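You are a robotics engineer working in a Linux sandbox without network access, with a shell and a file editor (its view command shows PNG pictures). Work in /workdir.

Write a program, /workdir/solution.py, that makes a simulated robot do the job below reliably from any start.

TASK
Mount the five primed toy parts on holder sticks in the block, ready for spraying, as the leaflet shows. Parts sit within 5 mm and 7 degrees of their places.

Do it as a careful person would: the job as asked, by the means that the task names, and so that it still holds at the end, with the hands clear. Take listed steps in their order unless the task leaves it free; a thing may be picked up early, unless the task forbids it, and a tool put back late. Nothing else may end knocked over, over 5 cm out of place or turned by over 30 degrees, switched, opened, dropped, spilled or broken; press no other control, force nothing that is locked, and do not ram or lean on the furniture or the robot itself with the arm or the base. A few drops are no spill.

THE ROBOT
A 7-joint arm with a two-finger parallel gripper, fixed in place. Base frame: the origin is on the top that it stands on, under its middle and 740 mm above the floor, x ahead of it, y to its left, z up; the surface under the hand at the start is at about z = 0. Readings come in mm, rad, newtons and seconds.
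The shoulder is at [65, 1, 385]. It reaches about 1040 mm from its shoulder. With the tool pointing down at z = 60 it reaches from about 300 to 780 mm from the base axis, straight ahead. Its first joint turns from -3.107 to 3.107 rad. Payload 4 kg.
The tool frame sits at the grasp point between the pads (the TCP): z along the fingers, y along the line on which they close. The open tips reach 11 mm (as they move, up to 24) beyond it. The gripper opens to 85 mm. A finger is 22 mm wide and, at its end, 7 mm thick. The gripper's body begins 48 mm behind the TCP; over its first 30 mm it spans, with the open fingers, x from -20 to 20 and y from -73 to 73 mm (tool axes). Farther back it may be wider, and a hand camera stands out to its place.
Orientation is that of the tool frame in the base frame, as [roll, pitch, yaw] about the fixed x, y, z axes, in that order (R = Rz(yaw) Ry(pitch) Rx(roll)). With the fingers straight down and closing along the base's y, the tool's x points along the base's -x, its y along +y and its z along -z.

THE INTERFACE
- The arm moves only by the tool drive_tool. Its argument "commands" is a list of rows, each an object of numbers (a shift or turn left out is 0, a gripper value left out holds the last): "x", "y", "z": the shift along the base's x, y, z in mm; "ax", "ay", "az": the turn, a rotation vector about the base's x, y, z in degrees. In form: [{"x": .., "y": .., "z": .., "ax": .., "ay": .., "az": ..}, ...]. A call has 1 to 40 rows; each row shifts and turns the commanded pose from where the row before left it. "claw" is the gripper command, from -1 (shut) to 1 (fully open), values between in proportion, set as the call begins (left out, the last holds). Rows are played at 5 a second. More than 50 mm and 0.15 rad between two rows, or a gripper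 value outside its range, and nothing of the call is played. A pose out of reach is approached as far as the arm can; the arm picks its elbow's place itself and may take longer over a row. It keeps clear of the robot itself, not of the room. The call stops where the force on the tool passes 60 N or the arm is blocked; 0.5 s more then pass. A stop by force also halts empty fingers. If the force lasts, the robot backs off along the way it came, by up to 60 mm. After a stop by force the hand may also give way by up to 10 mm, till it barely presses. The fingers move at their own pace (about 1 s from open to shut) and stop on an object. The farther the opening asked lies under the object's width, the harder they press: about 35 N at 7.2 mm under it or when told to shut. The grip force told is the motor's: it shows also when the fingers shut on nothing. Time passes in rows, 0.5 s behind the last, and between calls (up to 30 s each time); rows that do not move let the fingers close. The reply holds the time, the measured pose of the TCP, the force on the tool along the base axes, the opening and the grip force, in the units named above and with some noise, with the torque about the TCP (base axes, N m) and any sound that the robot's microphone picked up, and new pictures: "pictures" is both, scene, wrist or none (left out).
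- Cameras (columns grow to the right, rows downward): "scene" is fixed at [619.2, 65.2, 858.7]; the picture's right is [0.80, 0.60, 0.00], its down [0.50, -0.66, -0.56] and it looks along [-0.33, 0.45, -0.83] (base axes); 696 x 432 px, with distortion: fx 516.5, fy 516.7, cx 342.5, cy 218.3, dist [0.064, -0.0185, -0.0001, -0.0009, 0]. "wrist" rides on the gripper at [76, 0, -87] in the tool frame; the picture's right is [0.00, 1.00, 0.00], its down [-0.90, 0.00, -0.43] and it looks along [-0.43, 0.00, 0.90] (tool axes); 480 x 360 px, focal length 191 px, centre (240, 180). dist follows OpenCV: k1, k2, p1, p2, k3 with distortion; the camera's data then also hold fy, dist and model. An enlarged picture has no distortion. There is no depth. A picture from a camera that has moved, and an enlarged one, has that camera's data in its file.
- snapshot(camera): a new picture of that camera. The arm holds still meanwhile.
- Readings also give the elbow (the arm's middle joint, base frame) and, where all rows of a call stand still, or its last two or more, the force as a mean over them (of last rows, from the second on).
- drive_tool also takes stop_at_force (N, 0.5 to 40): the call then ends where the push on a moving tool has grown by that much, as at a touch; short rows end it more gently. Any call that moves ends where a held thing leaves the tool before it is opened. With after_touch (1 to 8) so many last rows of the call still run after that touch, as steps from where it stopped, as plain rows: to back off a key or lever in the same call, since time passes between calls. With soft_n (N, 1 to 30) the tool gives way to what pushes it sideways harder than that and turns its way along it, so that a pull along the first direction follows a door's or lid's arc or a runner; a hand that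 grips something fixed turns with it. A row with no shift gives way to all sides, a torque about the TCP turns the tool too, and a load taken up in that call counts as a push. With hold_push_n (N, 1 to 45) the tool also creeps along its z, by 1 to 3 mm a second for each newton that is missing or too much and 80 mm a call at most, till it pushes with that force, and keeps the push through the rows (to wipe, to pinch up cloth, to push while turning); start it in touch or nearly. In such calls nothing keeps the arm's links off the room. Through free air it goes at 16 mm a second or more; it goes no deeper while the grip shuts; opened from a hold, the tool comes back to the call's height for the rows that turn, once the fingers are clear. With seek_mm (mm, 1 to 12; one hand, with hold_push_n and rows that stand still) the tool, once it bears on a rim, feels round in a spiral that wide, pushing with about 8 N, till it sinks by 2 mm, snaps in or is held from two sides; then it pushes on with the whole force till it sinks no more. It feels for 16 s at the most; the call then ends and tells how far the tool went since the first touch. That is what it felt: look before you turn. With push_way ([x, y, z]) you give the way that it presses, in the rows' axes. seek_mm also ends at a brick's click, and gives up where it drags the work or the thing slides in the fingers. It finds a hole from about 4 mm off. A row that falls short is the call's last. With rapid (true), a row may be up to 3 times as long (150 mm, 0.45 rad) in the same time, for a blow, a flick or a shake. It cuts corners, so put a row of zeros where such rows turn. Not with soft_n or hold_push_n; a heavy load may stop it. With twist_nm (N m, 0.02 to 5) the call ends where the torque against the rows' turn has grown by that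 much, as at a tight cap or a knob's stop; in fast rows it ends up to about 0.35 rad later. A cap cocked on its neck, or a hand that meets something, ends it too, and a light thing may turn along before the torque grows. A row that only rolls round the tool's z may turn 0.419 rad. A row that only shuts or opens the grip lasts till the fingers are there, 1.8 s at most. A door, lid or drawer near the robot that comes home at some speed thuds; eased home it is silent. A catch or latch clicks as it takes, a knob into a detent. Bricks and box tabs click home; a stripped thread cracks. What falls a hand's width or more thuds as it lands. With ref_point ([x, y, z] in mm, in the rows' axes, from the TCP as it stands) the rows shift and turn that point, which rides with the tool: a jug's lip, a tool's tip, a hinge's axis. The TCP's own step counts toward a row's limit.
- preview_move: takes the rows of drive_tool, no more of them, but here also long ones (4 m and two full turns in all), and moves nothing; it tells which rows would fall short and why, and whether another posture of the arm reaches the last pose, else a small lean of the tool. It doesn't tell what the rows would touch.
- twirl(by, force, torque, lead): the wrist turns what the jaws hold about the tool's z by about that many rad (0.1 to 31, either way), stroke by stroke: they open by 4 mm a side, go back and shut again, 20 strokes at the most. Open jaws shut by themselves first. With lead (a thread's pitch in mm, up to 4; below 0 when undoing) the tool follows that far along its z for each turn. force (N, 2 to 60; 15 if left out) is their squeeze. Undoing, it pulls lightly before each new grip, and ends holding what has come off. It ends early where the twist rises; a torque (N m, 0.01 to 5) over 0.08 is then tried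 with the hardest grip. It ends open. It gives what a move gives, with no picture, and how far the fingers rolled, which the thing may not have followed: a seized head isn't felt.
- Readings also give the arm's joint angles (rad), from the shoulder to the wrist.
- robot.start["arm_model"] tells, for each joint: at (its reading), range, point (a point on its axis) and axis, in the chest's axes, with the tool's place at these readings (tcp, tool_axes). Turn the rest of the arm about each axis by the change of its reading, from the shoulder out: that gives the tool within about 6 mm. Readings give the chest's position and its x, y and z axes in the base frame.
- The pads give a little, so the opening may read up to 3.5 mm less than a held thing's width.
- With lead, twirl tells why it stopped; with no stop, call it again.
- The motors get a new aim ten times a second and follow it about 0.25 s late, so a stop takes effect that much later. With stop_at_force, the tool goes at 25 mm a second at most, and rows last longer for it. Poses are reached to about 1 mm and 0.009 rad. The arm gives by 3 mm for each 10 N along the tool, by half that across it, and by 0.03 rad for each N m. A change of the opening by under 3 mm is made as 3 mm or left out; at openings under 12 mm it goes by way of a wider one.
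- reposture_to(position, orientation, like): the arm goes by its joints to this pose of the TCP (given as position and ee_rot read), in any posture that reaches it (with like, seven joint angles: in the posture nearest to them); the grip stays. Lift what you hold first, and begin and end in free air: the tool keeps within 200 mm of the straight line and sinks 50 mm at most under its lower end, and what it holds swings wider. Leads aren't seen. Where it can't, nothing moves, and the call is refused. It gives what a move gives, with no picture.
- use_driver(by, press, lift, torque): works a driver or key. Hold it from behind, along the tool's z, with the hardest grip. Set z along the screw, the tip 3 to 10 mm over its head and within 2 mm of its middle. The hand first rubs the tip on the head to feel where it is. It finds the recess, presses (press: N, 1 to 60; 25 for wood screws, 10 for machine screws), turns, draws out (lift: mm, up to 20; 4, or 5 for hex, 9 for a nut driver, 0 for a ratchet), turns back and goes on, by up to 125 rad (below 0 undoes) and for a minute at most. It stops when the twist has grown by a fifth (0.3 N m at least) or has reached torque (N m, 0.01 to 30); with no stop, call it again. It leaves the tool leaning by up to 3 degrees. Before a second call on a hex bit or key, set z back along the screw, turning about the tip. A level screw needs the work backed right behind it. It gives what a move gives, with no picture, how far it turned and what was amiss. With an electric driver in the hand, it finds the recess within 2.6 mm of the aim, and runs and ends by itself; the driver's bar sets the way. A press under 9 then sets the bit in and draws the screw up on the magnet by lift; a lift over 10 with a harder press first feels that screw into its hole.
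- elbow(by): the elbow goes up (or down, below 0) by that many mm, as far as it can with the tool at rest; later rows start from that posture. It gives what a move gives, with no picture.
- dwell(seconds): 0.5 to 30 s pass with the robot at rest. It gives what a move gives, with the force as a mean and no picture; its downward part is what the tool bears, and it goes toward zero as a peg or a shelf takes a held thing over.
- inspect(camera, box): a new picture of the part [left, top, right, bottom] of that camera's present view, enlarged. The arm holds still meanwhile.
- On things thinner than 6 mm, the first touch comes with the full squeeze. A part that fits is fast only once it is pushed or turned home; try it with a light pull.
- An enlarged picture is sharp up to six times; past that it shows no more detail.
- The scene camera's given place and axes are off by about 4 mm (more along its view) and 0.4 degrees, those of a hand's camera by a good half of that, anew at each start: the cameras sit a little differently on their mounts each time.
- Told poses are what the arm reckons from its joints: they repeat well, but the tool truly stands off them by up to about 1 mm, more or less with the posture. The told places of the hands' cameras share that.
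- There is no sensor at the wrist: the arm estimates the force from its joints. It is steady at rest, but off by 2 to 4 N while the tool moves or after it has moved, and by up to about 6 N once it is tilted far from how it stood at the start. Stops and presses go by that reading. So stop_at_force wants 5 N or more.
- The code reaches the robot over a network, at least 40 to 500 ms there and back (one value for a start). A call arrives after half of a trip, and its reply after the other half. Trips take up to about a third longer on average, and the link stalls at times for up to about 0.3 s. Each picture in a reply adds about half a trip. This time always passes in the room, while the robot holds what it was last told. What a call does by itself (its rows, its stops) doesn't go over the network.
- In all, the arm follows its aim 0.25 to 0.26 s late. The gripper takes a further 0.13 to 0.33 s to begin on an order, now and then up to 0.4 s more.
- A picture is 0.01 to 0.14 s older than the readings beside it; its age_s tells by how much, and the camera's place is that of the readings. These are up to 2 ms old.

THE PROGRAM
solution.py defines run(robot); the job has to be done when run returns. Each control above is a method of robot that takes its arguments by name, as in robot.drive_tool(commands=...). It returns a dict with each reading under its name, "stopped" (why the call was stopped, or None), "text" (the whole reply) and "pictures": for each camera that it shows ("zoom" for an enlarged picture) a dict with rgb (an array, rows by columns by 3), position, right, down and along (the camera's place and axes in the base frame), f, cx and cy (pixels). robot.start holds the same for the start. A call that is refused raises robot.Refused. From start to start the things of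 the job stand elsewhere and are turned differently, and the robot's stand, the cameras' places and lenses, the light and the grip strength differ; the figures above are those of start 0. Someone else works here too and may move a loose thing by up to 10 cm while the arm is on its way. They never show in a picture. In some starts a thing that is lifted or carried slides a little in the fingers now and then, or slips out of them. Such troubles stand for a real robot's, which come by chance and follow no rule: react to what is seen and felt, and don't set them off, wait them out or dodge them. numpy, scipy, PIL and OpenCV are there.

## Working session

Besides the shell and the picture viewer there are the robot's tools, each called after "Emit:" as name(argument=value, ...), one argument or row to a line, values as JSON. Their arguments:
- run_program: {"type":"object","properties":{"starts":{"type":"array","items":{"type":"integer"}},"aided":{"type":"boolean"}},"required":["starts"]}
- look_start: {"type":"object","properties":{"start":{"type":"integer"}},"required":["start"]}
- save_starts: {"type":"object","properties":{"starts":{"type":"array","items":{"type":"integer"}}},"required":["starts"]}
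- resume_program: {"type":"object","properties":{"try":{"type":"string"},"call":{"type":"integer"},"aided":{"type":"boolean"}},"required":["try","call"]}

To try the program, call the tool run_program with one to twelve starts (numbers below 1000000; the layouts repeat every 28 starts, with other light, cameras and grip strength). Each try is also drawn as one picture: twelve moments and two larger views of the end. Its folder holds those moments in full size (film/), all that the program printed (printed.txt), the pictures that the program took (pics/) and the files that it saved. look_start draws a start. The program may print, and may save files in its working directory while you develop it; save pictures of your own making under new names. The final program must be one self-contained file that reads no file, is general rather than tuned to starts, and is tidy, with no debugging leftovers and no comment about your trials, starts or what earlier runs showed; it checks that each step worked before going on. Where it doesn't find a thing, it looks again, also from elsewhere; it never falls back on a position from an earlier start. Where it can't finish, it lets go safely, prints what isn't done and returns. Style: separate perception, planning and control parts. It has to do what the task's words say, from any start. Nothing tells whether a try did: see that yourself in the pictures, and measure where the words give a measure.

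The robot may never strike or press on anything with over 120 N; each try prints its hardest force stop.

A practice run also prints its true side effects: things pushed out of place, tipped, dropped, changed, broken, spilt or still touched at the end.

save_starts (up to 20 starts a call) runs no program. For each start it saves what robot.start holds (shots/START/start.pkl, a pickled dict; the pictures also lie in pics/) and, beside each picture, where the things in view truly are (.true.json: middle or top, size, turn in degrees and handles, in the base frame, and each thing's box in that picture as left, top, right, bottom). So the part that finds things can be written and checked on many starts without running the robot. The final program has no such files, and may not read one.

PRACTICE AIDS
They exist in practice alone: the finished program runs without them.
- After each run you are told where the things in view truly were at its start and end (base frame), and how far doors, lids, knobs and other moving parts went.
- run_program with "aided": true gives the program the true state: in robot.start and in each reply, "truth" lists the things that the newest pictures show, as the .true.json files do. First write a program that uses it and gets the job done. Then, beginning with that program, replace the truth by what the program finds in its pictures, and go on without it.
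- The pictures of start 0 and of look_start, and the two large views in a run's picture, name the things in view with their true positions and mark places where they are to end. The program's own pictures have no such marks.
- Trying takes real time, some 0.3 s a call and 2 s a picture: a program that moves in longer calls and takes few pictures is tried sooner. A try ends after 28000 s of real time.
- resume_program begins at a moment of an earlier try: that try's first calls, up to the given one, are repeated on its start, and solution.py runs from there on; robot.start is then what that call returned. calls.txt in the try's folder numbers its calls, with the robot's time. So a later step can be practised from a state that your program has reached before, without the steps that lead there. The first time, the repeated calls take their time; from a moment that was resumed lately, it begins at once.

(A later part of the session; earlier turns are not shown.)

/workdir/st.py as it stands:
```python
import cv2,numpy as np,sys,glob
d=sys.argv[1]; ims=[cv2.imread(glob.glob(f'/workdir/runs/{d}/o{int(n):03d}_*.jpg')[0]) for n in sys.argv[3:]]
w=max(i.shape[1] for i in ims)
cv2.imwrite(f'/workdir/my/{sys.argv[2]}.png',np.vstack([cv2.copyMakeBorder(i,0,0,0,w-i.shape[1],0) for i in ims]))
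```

```bash
cd /workdir && sed -n 36,62p runs/035_start101/log.txt | cut -c1-200 | grep -v identify_part; sed -n 100,128p runs/035_start102/log.txt | cut -c1-200;  python3 st.py 035_start104 g104 44 97;  python3 st.py 035_start101 g101 15; python3 -c "
import cv2,numpy as np
a=cv2.imread('/workdir/my/g104.png');b=cv2.imread('/workdir/my/g101.png');w=max(a.shape[1],b.shape[1])
cv2.imwrite('/workdir/my/g.png',np.vstack([cv2.copyMakeBorder(i,0,0,0,w-i.shape[1],0) for i in (a,b)]))"
```

```text
  169    #36 drive_tool t104 [338.8, 406.7, 360.5] open 26.4 F [0.6, 0.8, 0.8]  
  172   travel cost 0.9 tilt 30 [ 0.06  0.85  0.02  1.97  2.   -0.6  -0.61]
  173     gone? True long @[484.6 174.3  24.9]t90.0m0.50s3.3 [[0.09, 1.0], [0.14, 0.72]] o015_gone
  173 PRINT Trouble: a long stick isn't where it was
  173 survey
  174    #41 drive_tool t112 [483.9, 172.6, 95.9] open 26.4 F [2.1, 1.0, 1.2]  
  177   travel cost 0.7 tilt 12 [ 1.09  0.4  -0.01  1.53  0.23  1.13 -1.23]
  179   board [ 0.1 -0.1  0. ] 0.72 o016_stock.pkl
  180     follow short@[342.3 218.8  24.8]t90.1m0.49s4.0 moved [ 0.2  0.1 -0.1] 0.2deg per view [[0.39, 1.0], [0.57, 1.0], [0.38, 1.0], [0.62, 1.0], [0.0, 0.0], [0.0, 0.0]] o017_follow
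  180     follow long @[292.7 182.7  25.2]t90.4m0.53s4.0 moved [ 0.2 -0.1  0.2] 0.4deg per view [[0.47, 1.0], [0.55, 1.0], [0.49, 1.0], [0.6, 0.97], [0.0, 0.0], [0.0, 0.0]] o018_follow
  180     follow short@[438.3 214.9  24.4]t90.0m0.48s3.8 moved [-0.   0.3 -0.4] 0.0deg per view [[0.38, 1.0], [0.56, 1.0], [0.39, 1.0], [0.64, 0.77], [0.0, 0.0], [0.0, 0.0]] o019_follow
  180     follow long @[388.7 178.5  24.9]t90.2m0.53s3.6 moved [ 0.2 -0.   0. ] 0.2deg per view [[0.46, 1.0], [0.58, 1.0], [0.49, 1.0], [0.65, 0.56], [0.0, 0.0], [0.0, 0.0]] o020_follow
  181     follow long @[482.6 170.   23.4]t90.5m0.15s3.3 moved [-2.  -4.3 -1.5] 0.7deg per view [[0.15, 1.0], [0.15, 1.0], [0.2, 0.92], [0.03, 0.34], [0.0, 0.0], [0.0, 0.0]] o021_follow
  181     follow head@[511.2 454.5  28.1]t0.8m0.62s4.9 moved [ 0.  -0.1  0. ] 0.8deg per view [[0.79, 0.2], [0.68, 1.0], [0.46, 1.0], [0.71, 1.0], [0.47, 1.0], [0.79, 0.68]] o022_follow
  181     follow head@[488.2 545.6  28. ]t0.1m0.62s4.7 moved [ 0.1 -0.1  0. ] 0.1deg per view [[0.0, 0.0], [0.6, 0.68], [0.55, 1.0], [0.66, 1.0], [0.53, 1.0], [0.74, 1.0]] o023_follow
  181     follow body@[296.7 578.4  29. ]t0.5m0.62s4.0 moved [ 0.  -0.2  0. ] 0.5deg per view [[0.0, 0.0], [0.0, 0.0], [0.57, 1.0], [0.63, 0.99], [0.59, 1.0], [0.69, 0.99]] o024_follow
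  181     follow head@[333.2 690.9  28.2]t0.2m0.57s2.7 moved [ 0.3 -0.3  0.3] 0.2deg per view [[0.0, 0.0], [0.0, 0.0], [0.85, 0.47], [0.23, 0.18], [0.52, 1.0], [0.54, 1.0]] o025_follow
  182     follow body@[271.2 523.5  29.4]t0.4m0.61s4.3 moved [ 0.  -0.1  0.3] 0.4deg per view [[0.0, 0.0], [0.67, 0.29], [0.51, 1.0], [0.65, 1.0], [0.52, 1.0], [0.72, 1.0]] o026_follow
  189     stick [479.  86.  23.] long @[480.9 117.   22.3]t93.4m0.47s2.4 short@[480.6 115.   22.4]t96.0m0.43s2.1 bonus 0.21
  189     racked short@[342.3 218.8  24.8]t90.1m0.49s4.0 -> short@[342.3 218.7  24.9]t90.0m0.51s4.0
  189     racked long @[292.7 182.7  25.2]t90.4m0.53s4.0 -> long @[292.6 182.7  25. ]t90.0m0.51s4.0
  189     racked short@[438.3 214.9  24.4]t90.0m0.48s3.8 -> short@[438.4 214.6  24.8]t90.0m0.47s3.8
  189     racked long @[388.7 178.5  24.9]t90.2m0.53s3.6 -> long @[388.8 178.4  25. ]t90.0m0.53s3.6
  189     racked long @[480.9 117.   22.3]t93.4m0.47s2.4 -> same
  189   stock ['short@[342.3 218.7  24.9]t90.0m0.51s4.0', 'long @[292.6 182.7  25. ]t90.0m0.51s4.0', 'short@[438.4 214.6  24.8]t90.0m0.47s3.8', 'long @[388.8 178.4  25. ]t90.0m0.53s3.6', 'head@[511.2 
  192 fetch long @[388.8 178.4  25. ]t90.0m0.53s3.6 open 26.0 due True held [57.  0. 58.] [-0.82  0.   -0.57]
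  195    #50 drive_tool t132 [337.5, 405.8, 360.5] open 26.4 F [2.0, 1.3, 1.1]  
  316     find_held short@[486.3 406.7 123.9]t1.6m0.70s1.0 moved [-1.  -0.2 -0.1] 1.6deg per view [[0.7, 0.19], [0.69, 0.79]] o043_find_held
  316     joint short@[486.2 406.7 123.9]t1.6m0.70s1.0 d[-0.2 -0.   0.1]0.1 | block@[502.8 368.7  52.3]t0.0m0.63s1.1 d[-0.   0.2 -0. ]0.0 | scene d[-0.2 -0.1  0.2]0.0 o044_joint
  318     find_held short@[488.5 407.3  97.8]t0.3m0.65s1.0 moved [ 0.2 -0.2 -1. ] 0.3deg per view [[0.6, 0.24], [0.67, 0.79]] o045_find_held
  318     joint short@[488.3 407.2  97.9]t0.3m0.66s1.0 d[-0.3 -0.   0. ]0.2 | block@[502.8 368.7  52.2]t0.0m0.62s1.1 d[ 0.   0.1 -0.1]0.1 | scene d[-0.2  0.   0.1]0.0 o046_joint
  323    #182 drive_tool t292 [473.3, 405.2, 95.4] open 7.6 F [-9.2, -4.8, 11.3]  
  323   push False foot-seat [ 0.2  0.3 17.1] F [-9.2, -4.8, 11.3]
  326     find_held short@[488.9 406.6  97.6]t0.4m0.67s1.0 moved [0.6 0.2 0.4] 0.2deg per view [[0.61, 0.24], [0.68, 0.8]] o047_find_held
  326     joint short@[488.5 406.5  97.7]t0.5m0.66s1.0 d[-0.4 -0.   0. ]0.1 | block@[502.7 368.4  52.4]t0.0m0.61s1.1 d[-0.2 -0.3  0.2]0.0 | scene d[-0.4 -0.1  0.2]0.0 o048_joint
  333   push True foot-seat [-0.6  0.2 -0.3] F [-3.3, 3.3, -0.1]
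  335     find_held short@[488.2 407.   70.6]t0.4m0.46s0.7 moved [0.5 0.  0. ] 0.5deg per view [[0.02, 0.04], [0.49, 0.62]] o049_find_held
  338    #194 drive_tool t304 [472.6, 403.7, 77.4] open 36.8 F [-4.4, -0.7, -1.3]  
  340     follow short@[487.7 407.1  64.3]t0.3m0.68s1.4 moved [-0.3  0.  -0.1] 0.3deg per view [[0.71, 0.76], [0.56, 0.75]] o050_follow
  340   book short stick 0 True [-0.3  0.  -0.1] 0.3
  343 fetch short@[492.5 125.3  25. ]t90.0m0.46s4.0 open 26.0 due True held [28.  0. 38.] [-0.82  0.   -0.57]
  344    #198 drive_tool t309 [445.5, 398.6, 131.3] open 25.6 F [-3.2, 1.0, -2.4]  
  349   travel cost 1.1 tilt 35 [-0.11  0.9   0.03  1.89  2.1  -0.75 -0.51]
  350     follow short@[492.1 125.4  24.6]t89.8m0.64s2.0 moved [-0.5  0.1 -0.4] 0.3deg per view [[0.64, 1.0], [0.65, 0.98]] o051_follow
  350     racked short@[492.1 125.4  24.6]t89.8m0.64s2.0 -> short@[492.2 125.4  24.8]t90.0m0.61s2.0
  354    #211 drive_tool t327 [493.1, 117.4, 39.9] open 7.6 F [-1.7, 0.6, -0.9]  
  357     find_held short@[470.8  78.3  89.6]t90.8m0.68s1.0 moved [ -0.5 -46.9  -2.1] 1.1deg per view [[0.2, 0.08], [0.69, 0.89]] o052_find_held
  358 set_down 
  361   travel cost 4.9 tilt 30 [ 0.88  0.96  0.42  1.76  2.44 -1.08  0.01]
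  363     find_held short@[333.9 275.1  72.8]t92.3m0.77s1.0 moved [-4.4 -0.  -0.2] 7.1deg per view [[0.17, 0.06], [0.78, 0.9]] o053_find_held
  368    #223 drive_tool t341 [298.0, 274.5, 38.5] open 7.6 F [0.2, 0.4, 1.7] stopped in row 9: the force on the tool changed by as much as was aske 
  370    #224 drive_tool t343 [297.9, 274.5, 38.4] open 36.4 F [0.0, 0.6, 0.6]  
  370 survey
  371    #226 drive_tool t345 [297.9, 274.1, 98.8] open 36.4 F [0.3, -1.0, -0.6]  
  374   travel cost 0.8 tilt 12 [ 0.89  0.28  0.01  1.7   0.2   1.02 -0.97]
  377   board [ 0. -0.  0.] 0.77 o054_stock.pkl
```

View /workdir/my/g.png

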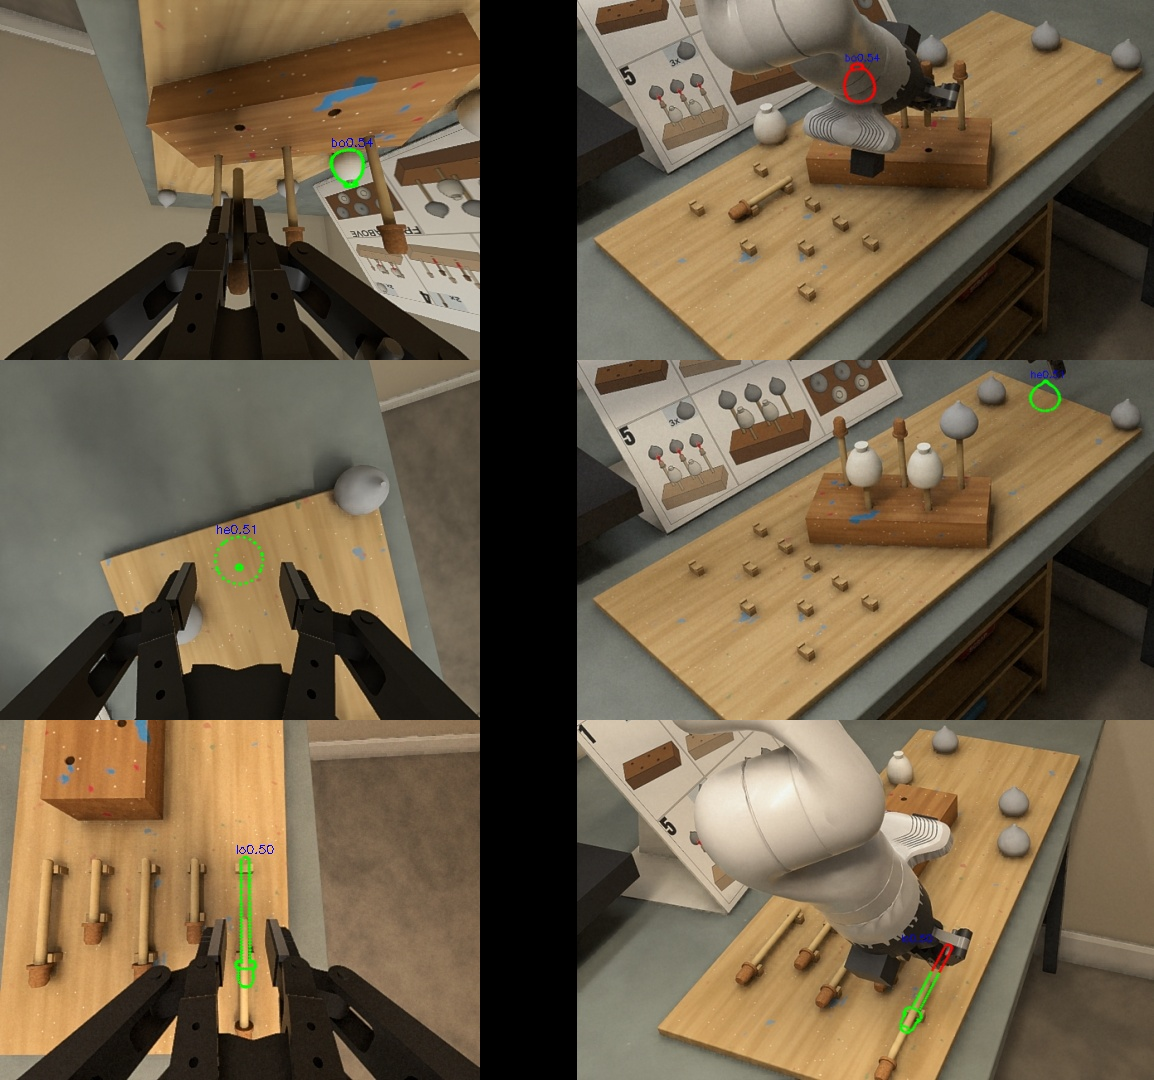

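```bash
cd /workdir && rm -rf src_bak8 && cp -r src src_bak8
```

```text
(no output)
```

Emit:
run_program(
  starts=[106,110,111,118,120,124],
)

```text
start 106: the program ran to its end; ended at 561 s after 462 calls; force stops 0; side effects: none; picture: runs/036_start106/film.png
truly, at the start (base frame, mm): stick block middle [383.0, 328.0, 32.0], turned 173.0 degrees; long holder stick middle [485.0, 178.0, 25.0], turned 177.0 degrees; long holder stick middle [389.0, 182.0, 25.0], turned 177.0 degrees; long holder stick middle [293.0, 187.0, 25.0], turned 177.0 degrees; short holder stick middle [438.0, 199.0, 25.0], turned 177.0 degrees; short holder stick middle [342.0, 204.0, 25.0], turned 177.0 degrees; primed toy head middle [332.0, 430.0, 34.0], turned 45.0 degrees; primed toy head middle [468.0, 462.0, 34.0], turned -45.0 degrees; primed toy head middle [360.0, 640.0, 34.0], turned 132.0 degrees; primed toy body middle [276.0, 624.0, 37.0], turned -120.0 degrees; primed toy body middle [481.0, 724.0, 37.0], turned -10.0 degrees
truly, at the end (base frame, mm): stick block middle [383.0, 328.0, 32.0], turned 173.0 degrees; long holder stick middle [448.0, 298.0, 87.0], turned -165.0 degrees; long holder stick middle [380.0, 307.0, 87.0], turned 155.0 degrees; long holder stick middle [311.0, 315.0, 87.0], turned 155.0 degrees; short holder stick middle [421.0, 345.0, 68.0], turned 125.0 degrees; short holder stick middle [351.0, 354.0, 68.0], turned 158.0 degrees; primed toy head middle [311.0, 316.0, 152.0], turned 24.0 degrees; primed toy head middle [447.0, 298.0, 152.0], turned -56.0 degrees; primed toy head middle [380.0, 307.0, 152.0], turned -147.0 degrees; primed toy body middle [421.0, 346.0, 117.0], turned -130.0 degrees;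 primed toy body middle [351.0, 354.0, 117.0], turned -142.0 degrees; work board middle [395.0, 392.0, 12.0], turned 87.0 degrees; spraying stand leaflet middle [86.0, 519.0, 133.0], turned 83.0 degrees
Trouble: the long stick doesn't go onto its seat; All five parts are mounted. [641s]

start 110: the program ran to its end; ended at 811 s after 483 calls; force stops 0; side effects: none; picture: runs/036_start110/film.png
truly, at the start (base frame, mm): stick block middle [310.0, 289.0, 32.0], turned 87.0 degrees; long holder stick middle [428.0, 72.0, 25.0], turned 177.0 degrees; long holder stick middle [332.0, 78.0, 25.0], turned 177.0 degrees; long holder stick middle [236.0, 83.0, 25.0], turned 177.0 degrees; short holder stick middle [381.0, 94.0, 25.0], turned 177.0 degrees; short holder stick middle [285.0, 100.0, 25.0], turned 177.0 degrees; primed toy head middle [318.0, 598.0, 34.0], turned 102.0 degrees; primed toy head middle [463.0, 681.0, 17.0], turned -61.0 degrees; primed toy head middle [390.0, 436.0, 34.0], turned -77.0 degrees; primed toy body middle [412.0, 258.0, 37.0], turned 15.0 degrees; primed toy body middle [458.0, 526.0, 37.0], turned -120.0 degrees; work board middle [340.0, 288.0, 12.0], turned 87.0 degrees
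truly, at the end (base frame, mm): stick block middle [310.0, 289.0, 32.0], turned 87.0 degrees; long holder stick middle [292.0, 360.0, 87.0], turned -55.0 degrees; long holder stick middle [288.0, 291.0, 87.0], turned -55.0 degrees; long holder stick middle [284.0, 220.0, 87.0], turned -45.0 degrees; short holder stick middle [334.0, 323.0, 68.0], turned -45.0 degrees; short holder stick middle [330.0, 253.0, 68.0], turned -48.0 degrees; primed toy head middle [288.0, 291.0, 152.0], turned 101.0 degrees; primed toy head middle [284.0, 219.0, 152.0], turned -96.0 degrees; primed toy head middle [292.0, 359.0, 152.0], turned -76.0 degrees; primed toy body middle [334.0, 323.0, 117.0], turned 25.0 degrees; primed toy body middle [330.0, 254.0, 117.0], turned -50.0 degrees; work board middle [340.0, 288.0, 12.0], turned 87.0 degrees
Trouble: a move fell short (stopped in row 6: the held thing left the tool; the commanded pose is now the measured one); Trouble: the head has left the fingers; All five parts are mounted. [817s]

start 111: the program ran to its end; ended at 683 s after 479 calls; force stops 0; side effects: none; picture: runs/036_start111/film.png
truly, at the start (base frame, mm): stick block middle [594.0, -10.0, 32.0], turned 145.0 degrees; long holder stick middle [524.0, -168.0, 25.0], turned 135.0 degrees; long holder stick middle [457.0, -99.0, 25.0], turned 135.0 degrees; long holder stick middle [389.0, -31.0, 25.0], turned 135.0 degrees; short holder stick middle [504.0, -120.0, 25.0], turned 135.0 degrees; short holder stick middle [437.0, -52.0, 25.0], turned 135.0 degrees; primed toy head middle [913.0, 292.0, 17.0], turned 16.0 degrees; primed toy head middle [707.0, 264.0, 34.0], turned -28.0 degrees; primed toy head middle [727.0, 183.0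, 34.0], turned 159.0 degrees; primed toy body middle [717.0, 43.0, 37.0], turned 109.0 degrees; primed toy body middle [585.0, 209.0, 37.0], turned -2.0 degrees; spraying stand leaflet middle [338.0, 235.0, 133.0], turned 42.0 degrees; work board middle [603.0, 51.0, 12.0], turned 45.0 degrees
truly, at the end (base frame, mm): stick block middle [594.0, -10.0, 32.0], turned 145.0 degrees; long holder stick middle [581.0, -28.0, 87.0], turned 155.0 degrees; long holder stick middle [639.0, -68.0, 87.0], turned 154.0 degrees; long holder stick middle [524.0, 12.0, 87.0], turned 155.0 degrees; short holder stick middle [635.0, -12.0, 68.0], turned 125.0 degrees; primed toy head middle [524.0, 12.0, 152.0], turned -151.0 degrees; primed toy head middle [581.0, -28.0, 152.0], turned -59.0 degrees; primed toy head middle [639.0, -68.0, 152.0], turned 53.0 degrees; primed toy body middle [578.0, 29.0, 116.0], turned 98.0 degrees; primed toy body middle [636.0, -11.0, 117.0], turned -12.0 degrees; work board middle [603.0, 51.0, 12.0], turned 45.0 degrees; spraying stand leaflet middle [338.0, 235.0, 133.0], turned 42.0 degrees
Trouble: a head isn't where it was; All five parts are mounted. [753s]

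start 118: the program ran to its end; ended at 370 s after 279 calls; force stops 0; side effects: batch stick4 is still touched; picture: runs/036_start118/film.png
truly, at the start (base frame, mm): stick block middle [468.0, 31.0, 32.0], turned 136.0 degrees; long holder stick middle [710.0, -20.0, 25.0], turned -134.0 degrees; long holder stick middle [644.0, -90.0, 25.0], turned -134.0 degrees; long holder stick middle [577.0, -159.0, 25.0], turned -134.0 degrees; short holder stick middle [663.0, -42.0, 25.0], turned -134.0 degrees; short holder stick middle [597.0, -111.0, 25.0], turned -134.0 degrees; primed toy head middle [433.0, 336.0, 25.0], turned 57.0 degrees; primed toy head middle [292.0, 228.0, 34.0], turned 99.0 degrees; primed toy head middle [536.0, 125.0, 34.0], turned -164.0 degrees; primed toy body middle [610.0, 74.0, 37.0], turned -118.0 degrees; primed toy body middle [369.0, 199.0, 37.0], turned 87.0 degrees; spraying stand leaflet middle [329.0, -211.0, 133.0], turned 127.0 degrees; work board middle [489.0, 53.0, 12.0], turned 136.0 degrees
truly, at the end (base frame, mm): stick block middle [469.0, 31.0, 32.0], turned 136.0 degrees; long holder stick middle [403.0, 63.0, 87.0], turned 146.0 degrees; long holder stick middle [454.0, 15.0, 87.0], turned 145.0 degrees; long holder stick middle [504.0, -34.0, 87.0], turned -65.0 degrees; short holder stick middle [663.0, -42.0, 25.0], turned -134.0 degrees; short holder stick middle [448.0, 12.0, 346.0], turned 97.0 degrees; primed toy head middle [433.0, 336.0, 25.0], turned 57.0 degrees; primed toy head middle [292.0, 228.0, 34.0], turned 99.0 degrees; primed toy head middle [536.0, 125.0, 34.0], turned -164.0 degrees; primed toy body middle [610.0, 74.0, 37.0], turned -118.0 degrees; primed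 toy body middle [369.0, 199.0, 37.0], turned 87.0 degrees; work board middle [489.0, 53.0, 12.0], turned 136.0 degrees; spraying stand leaflet middle [329.0, -211.0, 133.0], turned 127.0 degrees
Trouble: no pose of the arm is free for the next step; Trouble: no pose of the arm is free for the next step; Trouble: no pose of the arm is free for the next step; Trouble: no pose of the arm is free for the next step; Trouble: no pose of the arm is free for the next step; Trouble: no pose of the arm is free for the next step; Trouble: no pose of the arm is free for the next step; Trouble: no pose of the arm is free for the next step; Trouble: no pose of the arm is free for the next step; Trouble: no pose of the arm is free for the next step; Trouble: no pose of the arm is free for the next step; Trouble: no pose of the arm is free for the next step; Trouble: no pose of the arm is free for the next step; Trouble: no pose of the arm is free for the next step; Trouble: no pose of the arm is free for the next step; Trouble: no pose of the arm is free for the next step; Trouble: no pose of the arm is free for the next step; Trouble: no pose of the arm is free for the next step; Trouble: no pose of the arm is free for the next step; Trouble: no pose of the arm is free for the next step; Not mounted: 2 x short stick, 2 x body, 3 x head [494s]

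start 120: the program ran to its end; ended at 681 s after 471 calls; force stops 0; side effects: none; picture: runs/036_start120/film.png
truly, at the start (base frame, mm): stick block middle [567.0, 49.0, 32.0], turned -91.0 degrees; long holder stick middle [489.0, -207.0, 25.0], turned 133.0 degrees; long holder stick middle [423.0, -138.0, 25.0], turned 133.0 degrees; long holder stick middle [357.0, -68.0, 25.0], turned 133.0 degrees; short holder stick middle [470.0, -159.0, 25.0], turned 133.0 degrees; short holder stick middle [404.0, -90.0, 25.0], turned 133.0 degrees; primed toy head middle [802.0, 109.0, 34.0], turned -171.0 degrees; primed toy head middle [894.0, 236.0, 17.0], turned 132.0 degrees; primed toy head middle [736.0, 210.0, 34.0], turned -131.0 degrees; primed toy body middle [691.0, -60.0, 37.0], turned 0.0 degrees; primed toy body middle [711.0, 101.0, 37.0], turned 41.0 degrees; spraying stand leaflet middle [424.0, 246.0, 133.0], turned 43.0 degrees
truly, at the end (base frame, mm): stick block middle [567.0, 50.0, 32.0], turned -91.0 degrees; long holder stick middle [590.0, 119.0, 87.0], turned -64.0 degrees; long holder stick middle [589.0, 49.0, 87.0], turned -66.0 degrees; long holder stick middle [588.0, -21.0, 87.0], turned -113.0 degrees; short holder stick middle [545.0, 15.0, 68.0], turned -127.0 degrees; primed toy head middle [590.0, 48.0, 152.0], turned -111.0 degrees; primed toy head middle [588.0, -21.0, 152.0], turned -153.0 degrees; primed toy head middle [590.0, 117.0, 152.0], turned -142.0 degrees; primed toy body middle [546.0, 84.0, 117.0], turned 20.0 degrees; primed toy body middle [545.0, 15.0, 117.0], turned 50.0 degrees; spraying stand leaflet middle [424.0, 246.0, 133.0], turned 43.0 degrees; work board middle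 [573.0, 10.0, 12.0], turned 43.0 degrees
All five parts are mounted. [769s]

start 124: the program ran to its end; ended at 744 s after 464 calls; force stops 0; side effects: none; picture: runs/036_start124/film.png
truly, at the start (base frame, mm): stick block middle [394.0, -41.0, 32.0], turned 149.0 degrees; long holder stick middle [712.0, -159.0, 25.0], turned -133.0 degrees; long holder stick middle [647.0, -230.0, 25.0], turned -133.0 degrees; long holder stick middle [582.0, -300.0, 25.0], turned -133.0 degrees; short holder stick middle [666.0, -182.0, 25.0], turned -133.0 degrees; short holder stick middle [601.0, -252.0, 25.0], turned -133.0 degrees; primed toy head middle [493.0, 94.0, 34.0], turned 83.0 degrees; primed toy head middle [219.0, 207.0, 16.0], turned 87.0 degrees; primed toy head middle [568.0, 18.0, 34.0], turned -176.0 degrees; primed toy body middle [272.0, 70.0, 37.0], turned -3.0 degrees; primed toy body middle [372.0, 203.0, 37.0], turned -14.0 degrees; work board middle [490.0, -90.0, 12.0], turned 137.0 degrees; spraying stand leaflet middle [272.0, -314.0, 133.0], turned 140.0 degrees
truly, at the end (base frame, mm): stick block middle [394.0, -41.0, 32.0], turned 149.0 degrees; long holder stick middle [323.0, -23.0, 87.0], turned 84.0 degrees; long holder stick middle [383.0, -59.0, 87.0], turned 96.0 degrees; long holder stick middle [443.0, -96.0, 87.0], turned 74.0 degrees; short holder stick middle [376.0, -4.0, 68.0], turned 104.0 degrees; short holder stick middle [436.0, -40.0, 68.0], turned 125.0 degrees; primed toy head middle [443.0, -96.0, 152.0], turned 54.0 degrees; primed toy head middle [323.0, -23.0, 152.0], turned 121.0 degrees; primed toy head middle [383.0, -59.0, 152.0], turned -107.0 degrees; primed toy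 body middle [375.0, -3.0, 117.0], turned -3.0 degrees; primed toy body middle [436.0, -39.0, 116.0], turned -54.0 degrees; work board middle [490.0, -90.0, 12.0], turned 137.0 degrees
All five parts are mounted. [777s]
```

```bash
cd /workdir; wc -l src/*.py; grep -nE "PRINT|NUDGE|set_down|push False|stopped|blocked|DOUBT|UNSET|gone\? True" runs/036_start118/log.txt | head -60
```

```text
   347 src/1_model.py
   711 src/2_perception.py
   524 src/3_planning.py
    92 src/4_control.py
   538 src/5_job.py
  2212 total
105:  388 set_down 
106:  388 PRINT Trouble: no pose of the arm is free for the next step
124:  400 set_down 
125:  400 PRINT Trouble: no pose of the arm is free for the next step
143:  408 set_down 
144:  408 PRINT Trouble: no pose of the arm is free for the next step
162:  417 set_down 
163:  417 PRINT Trouble: no pose of the arm is free for the next step
181:  426 set_down 
182:  426 PRINT Trouble: no pose of the arm is free for the next step
200:  434 set_down 
201:  434 PRINT Trouble: no pose of the arm is free for the next step
219:  443 set_down 
220:  443 PRINT Trouble: no pose of the arm is free for the next step
238:  452 set_down 
239:  452 PRINT Trouble: no pose of the arm is free for the next step
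257:  462 set_down 
258:  462 PRINT Trouble: no pose of the arm is free for the next step
276:  470 set_down 
277:  470 PRINT Trouble: no pose of the arm is free for the next step
295:  479 set_down 
296:  479 PRINT Trouble: no pose of the arm is free for the next step
314:  488 set_down 
315:  488 PRINT Trouble: no pose of the arm is free for the next step
317:  489 set_down 
318:  489 PRINT Trouble: no pose of the arm is free for the next step
319:  489 set_down 
320:  489 PRINT Trouble: no pose of the arm is free for the next step
321:  491 set_down 
322:  491 PRINT Trouble: no pose of the arm is free for the next step
323:  492 set_down 
324:  492 PRINT Trouble: no pose of the arm is free for the next step
325:  493 set_down 
326:  493 PRINT Trouble: no pose of the arm is free for the next step
327:  493 set_down 
328:  493 PRINT Trouble: no pose of the arm is free for the next step
329:  494 set_down 
330:  494 PRINT Trouble: no pose of the arm is free for the next step
331:  494 set_down 
332:  494 PRINT Trouble: no pose of the arm is free for the next step
333:  494 PRINT Not mounted: 2 x short stick, 2 x body, 3 x head
```

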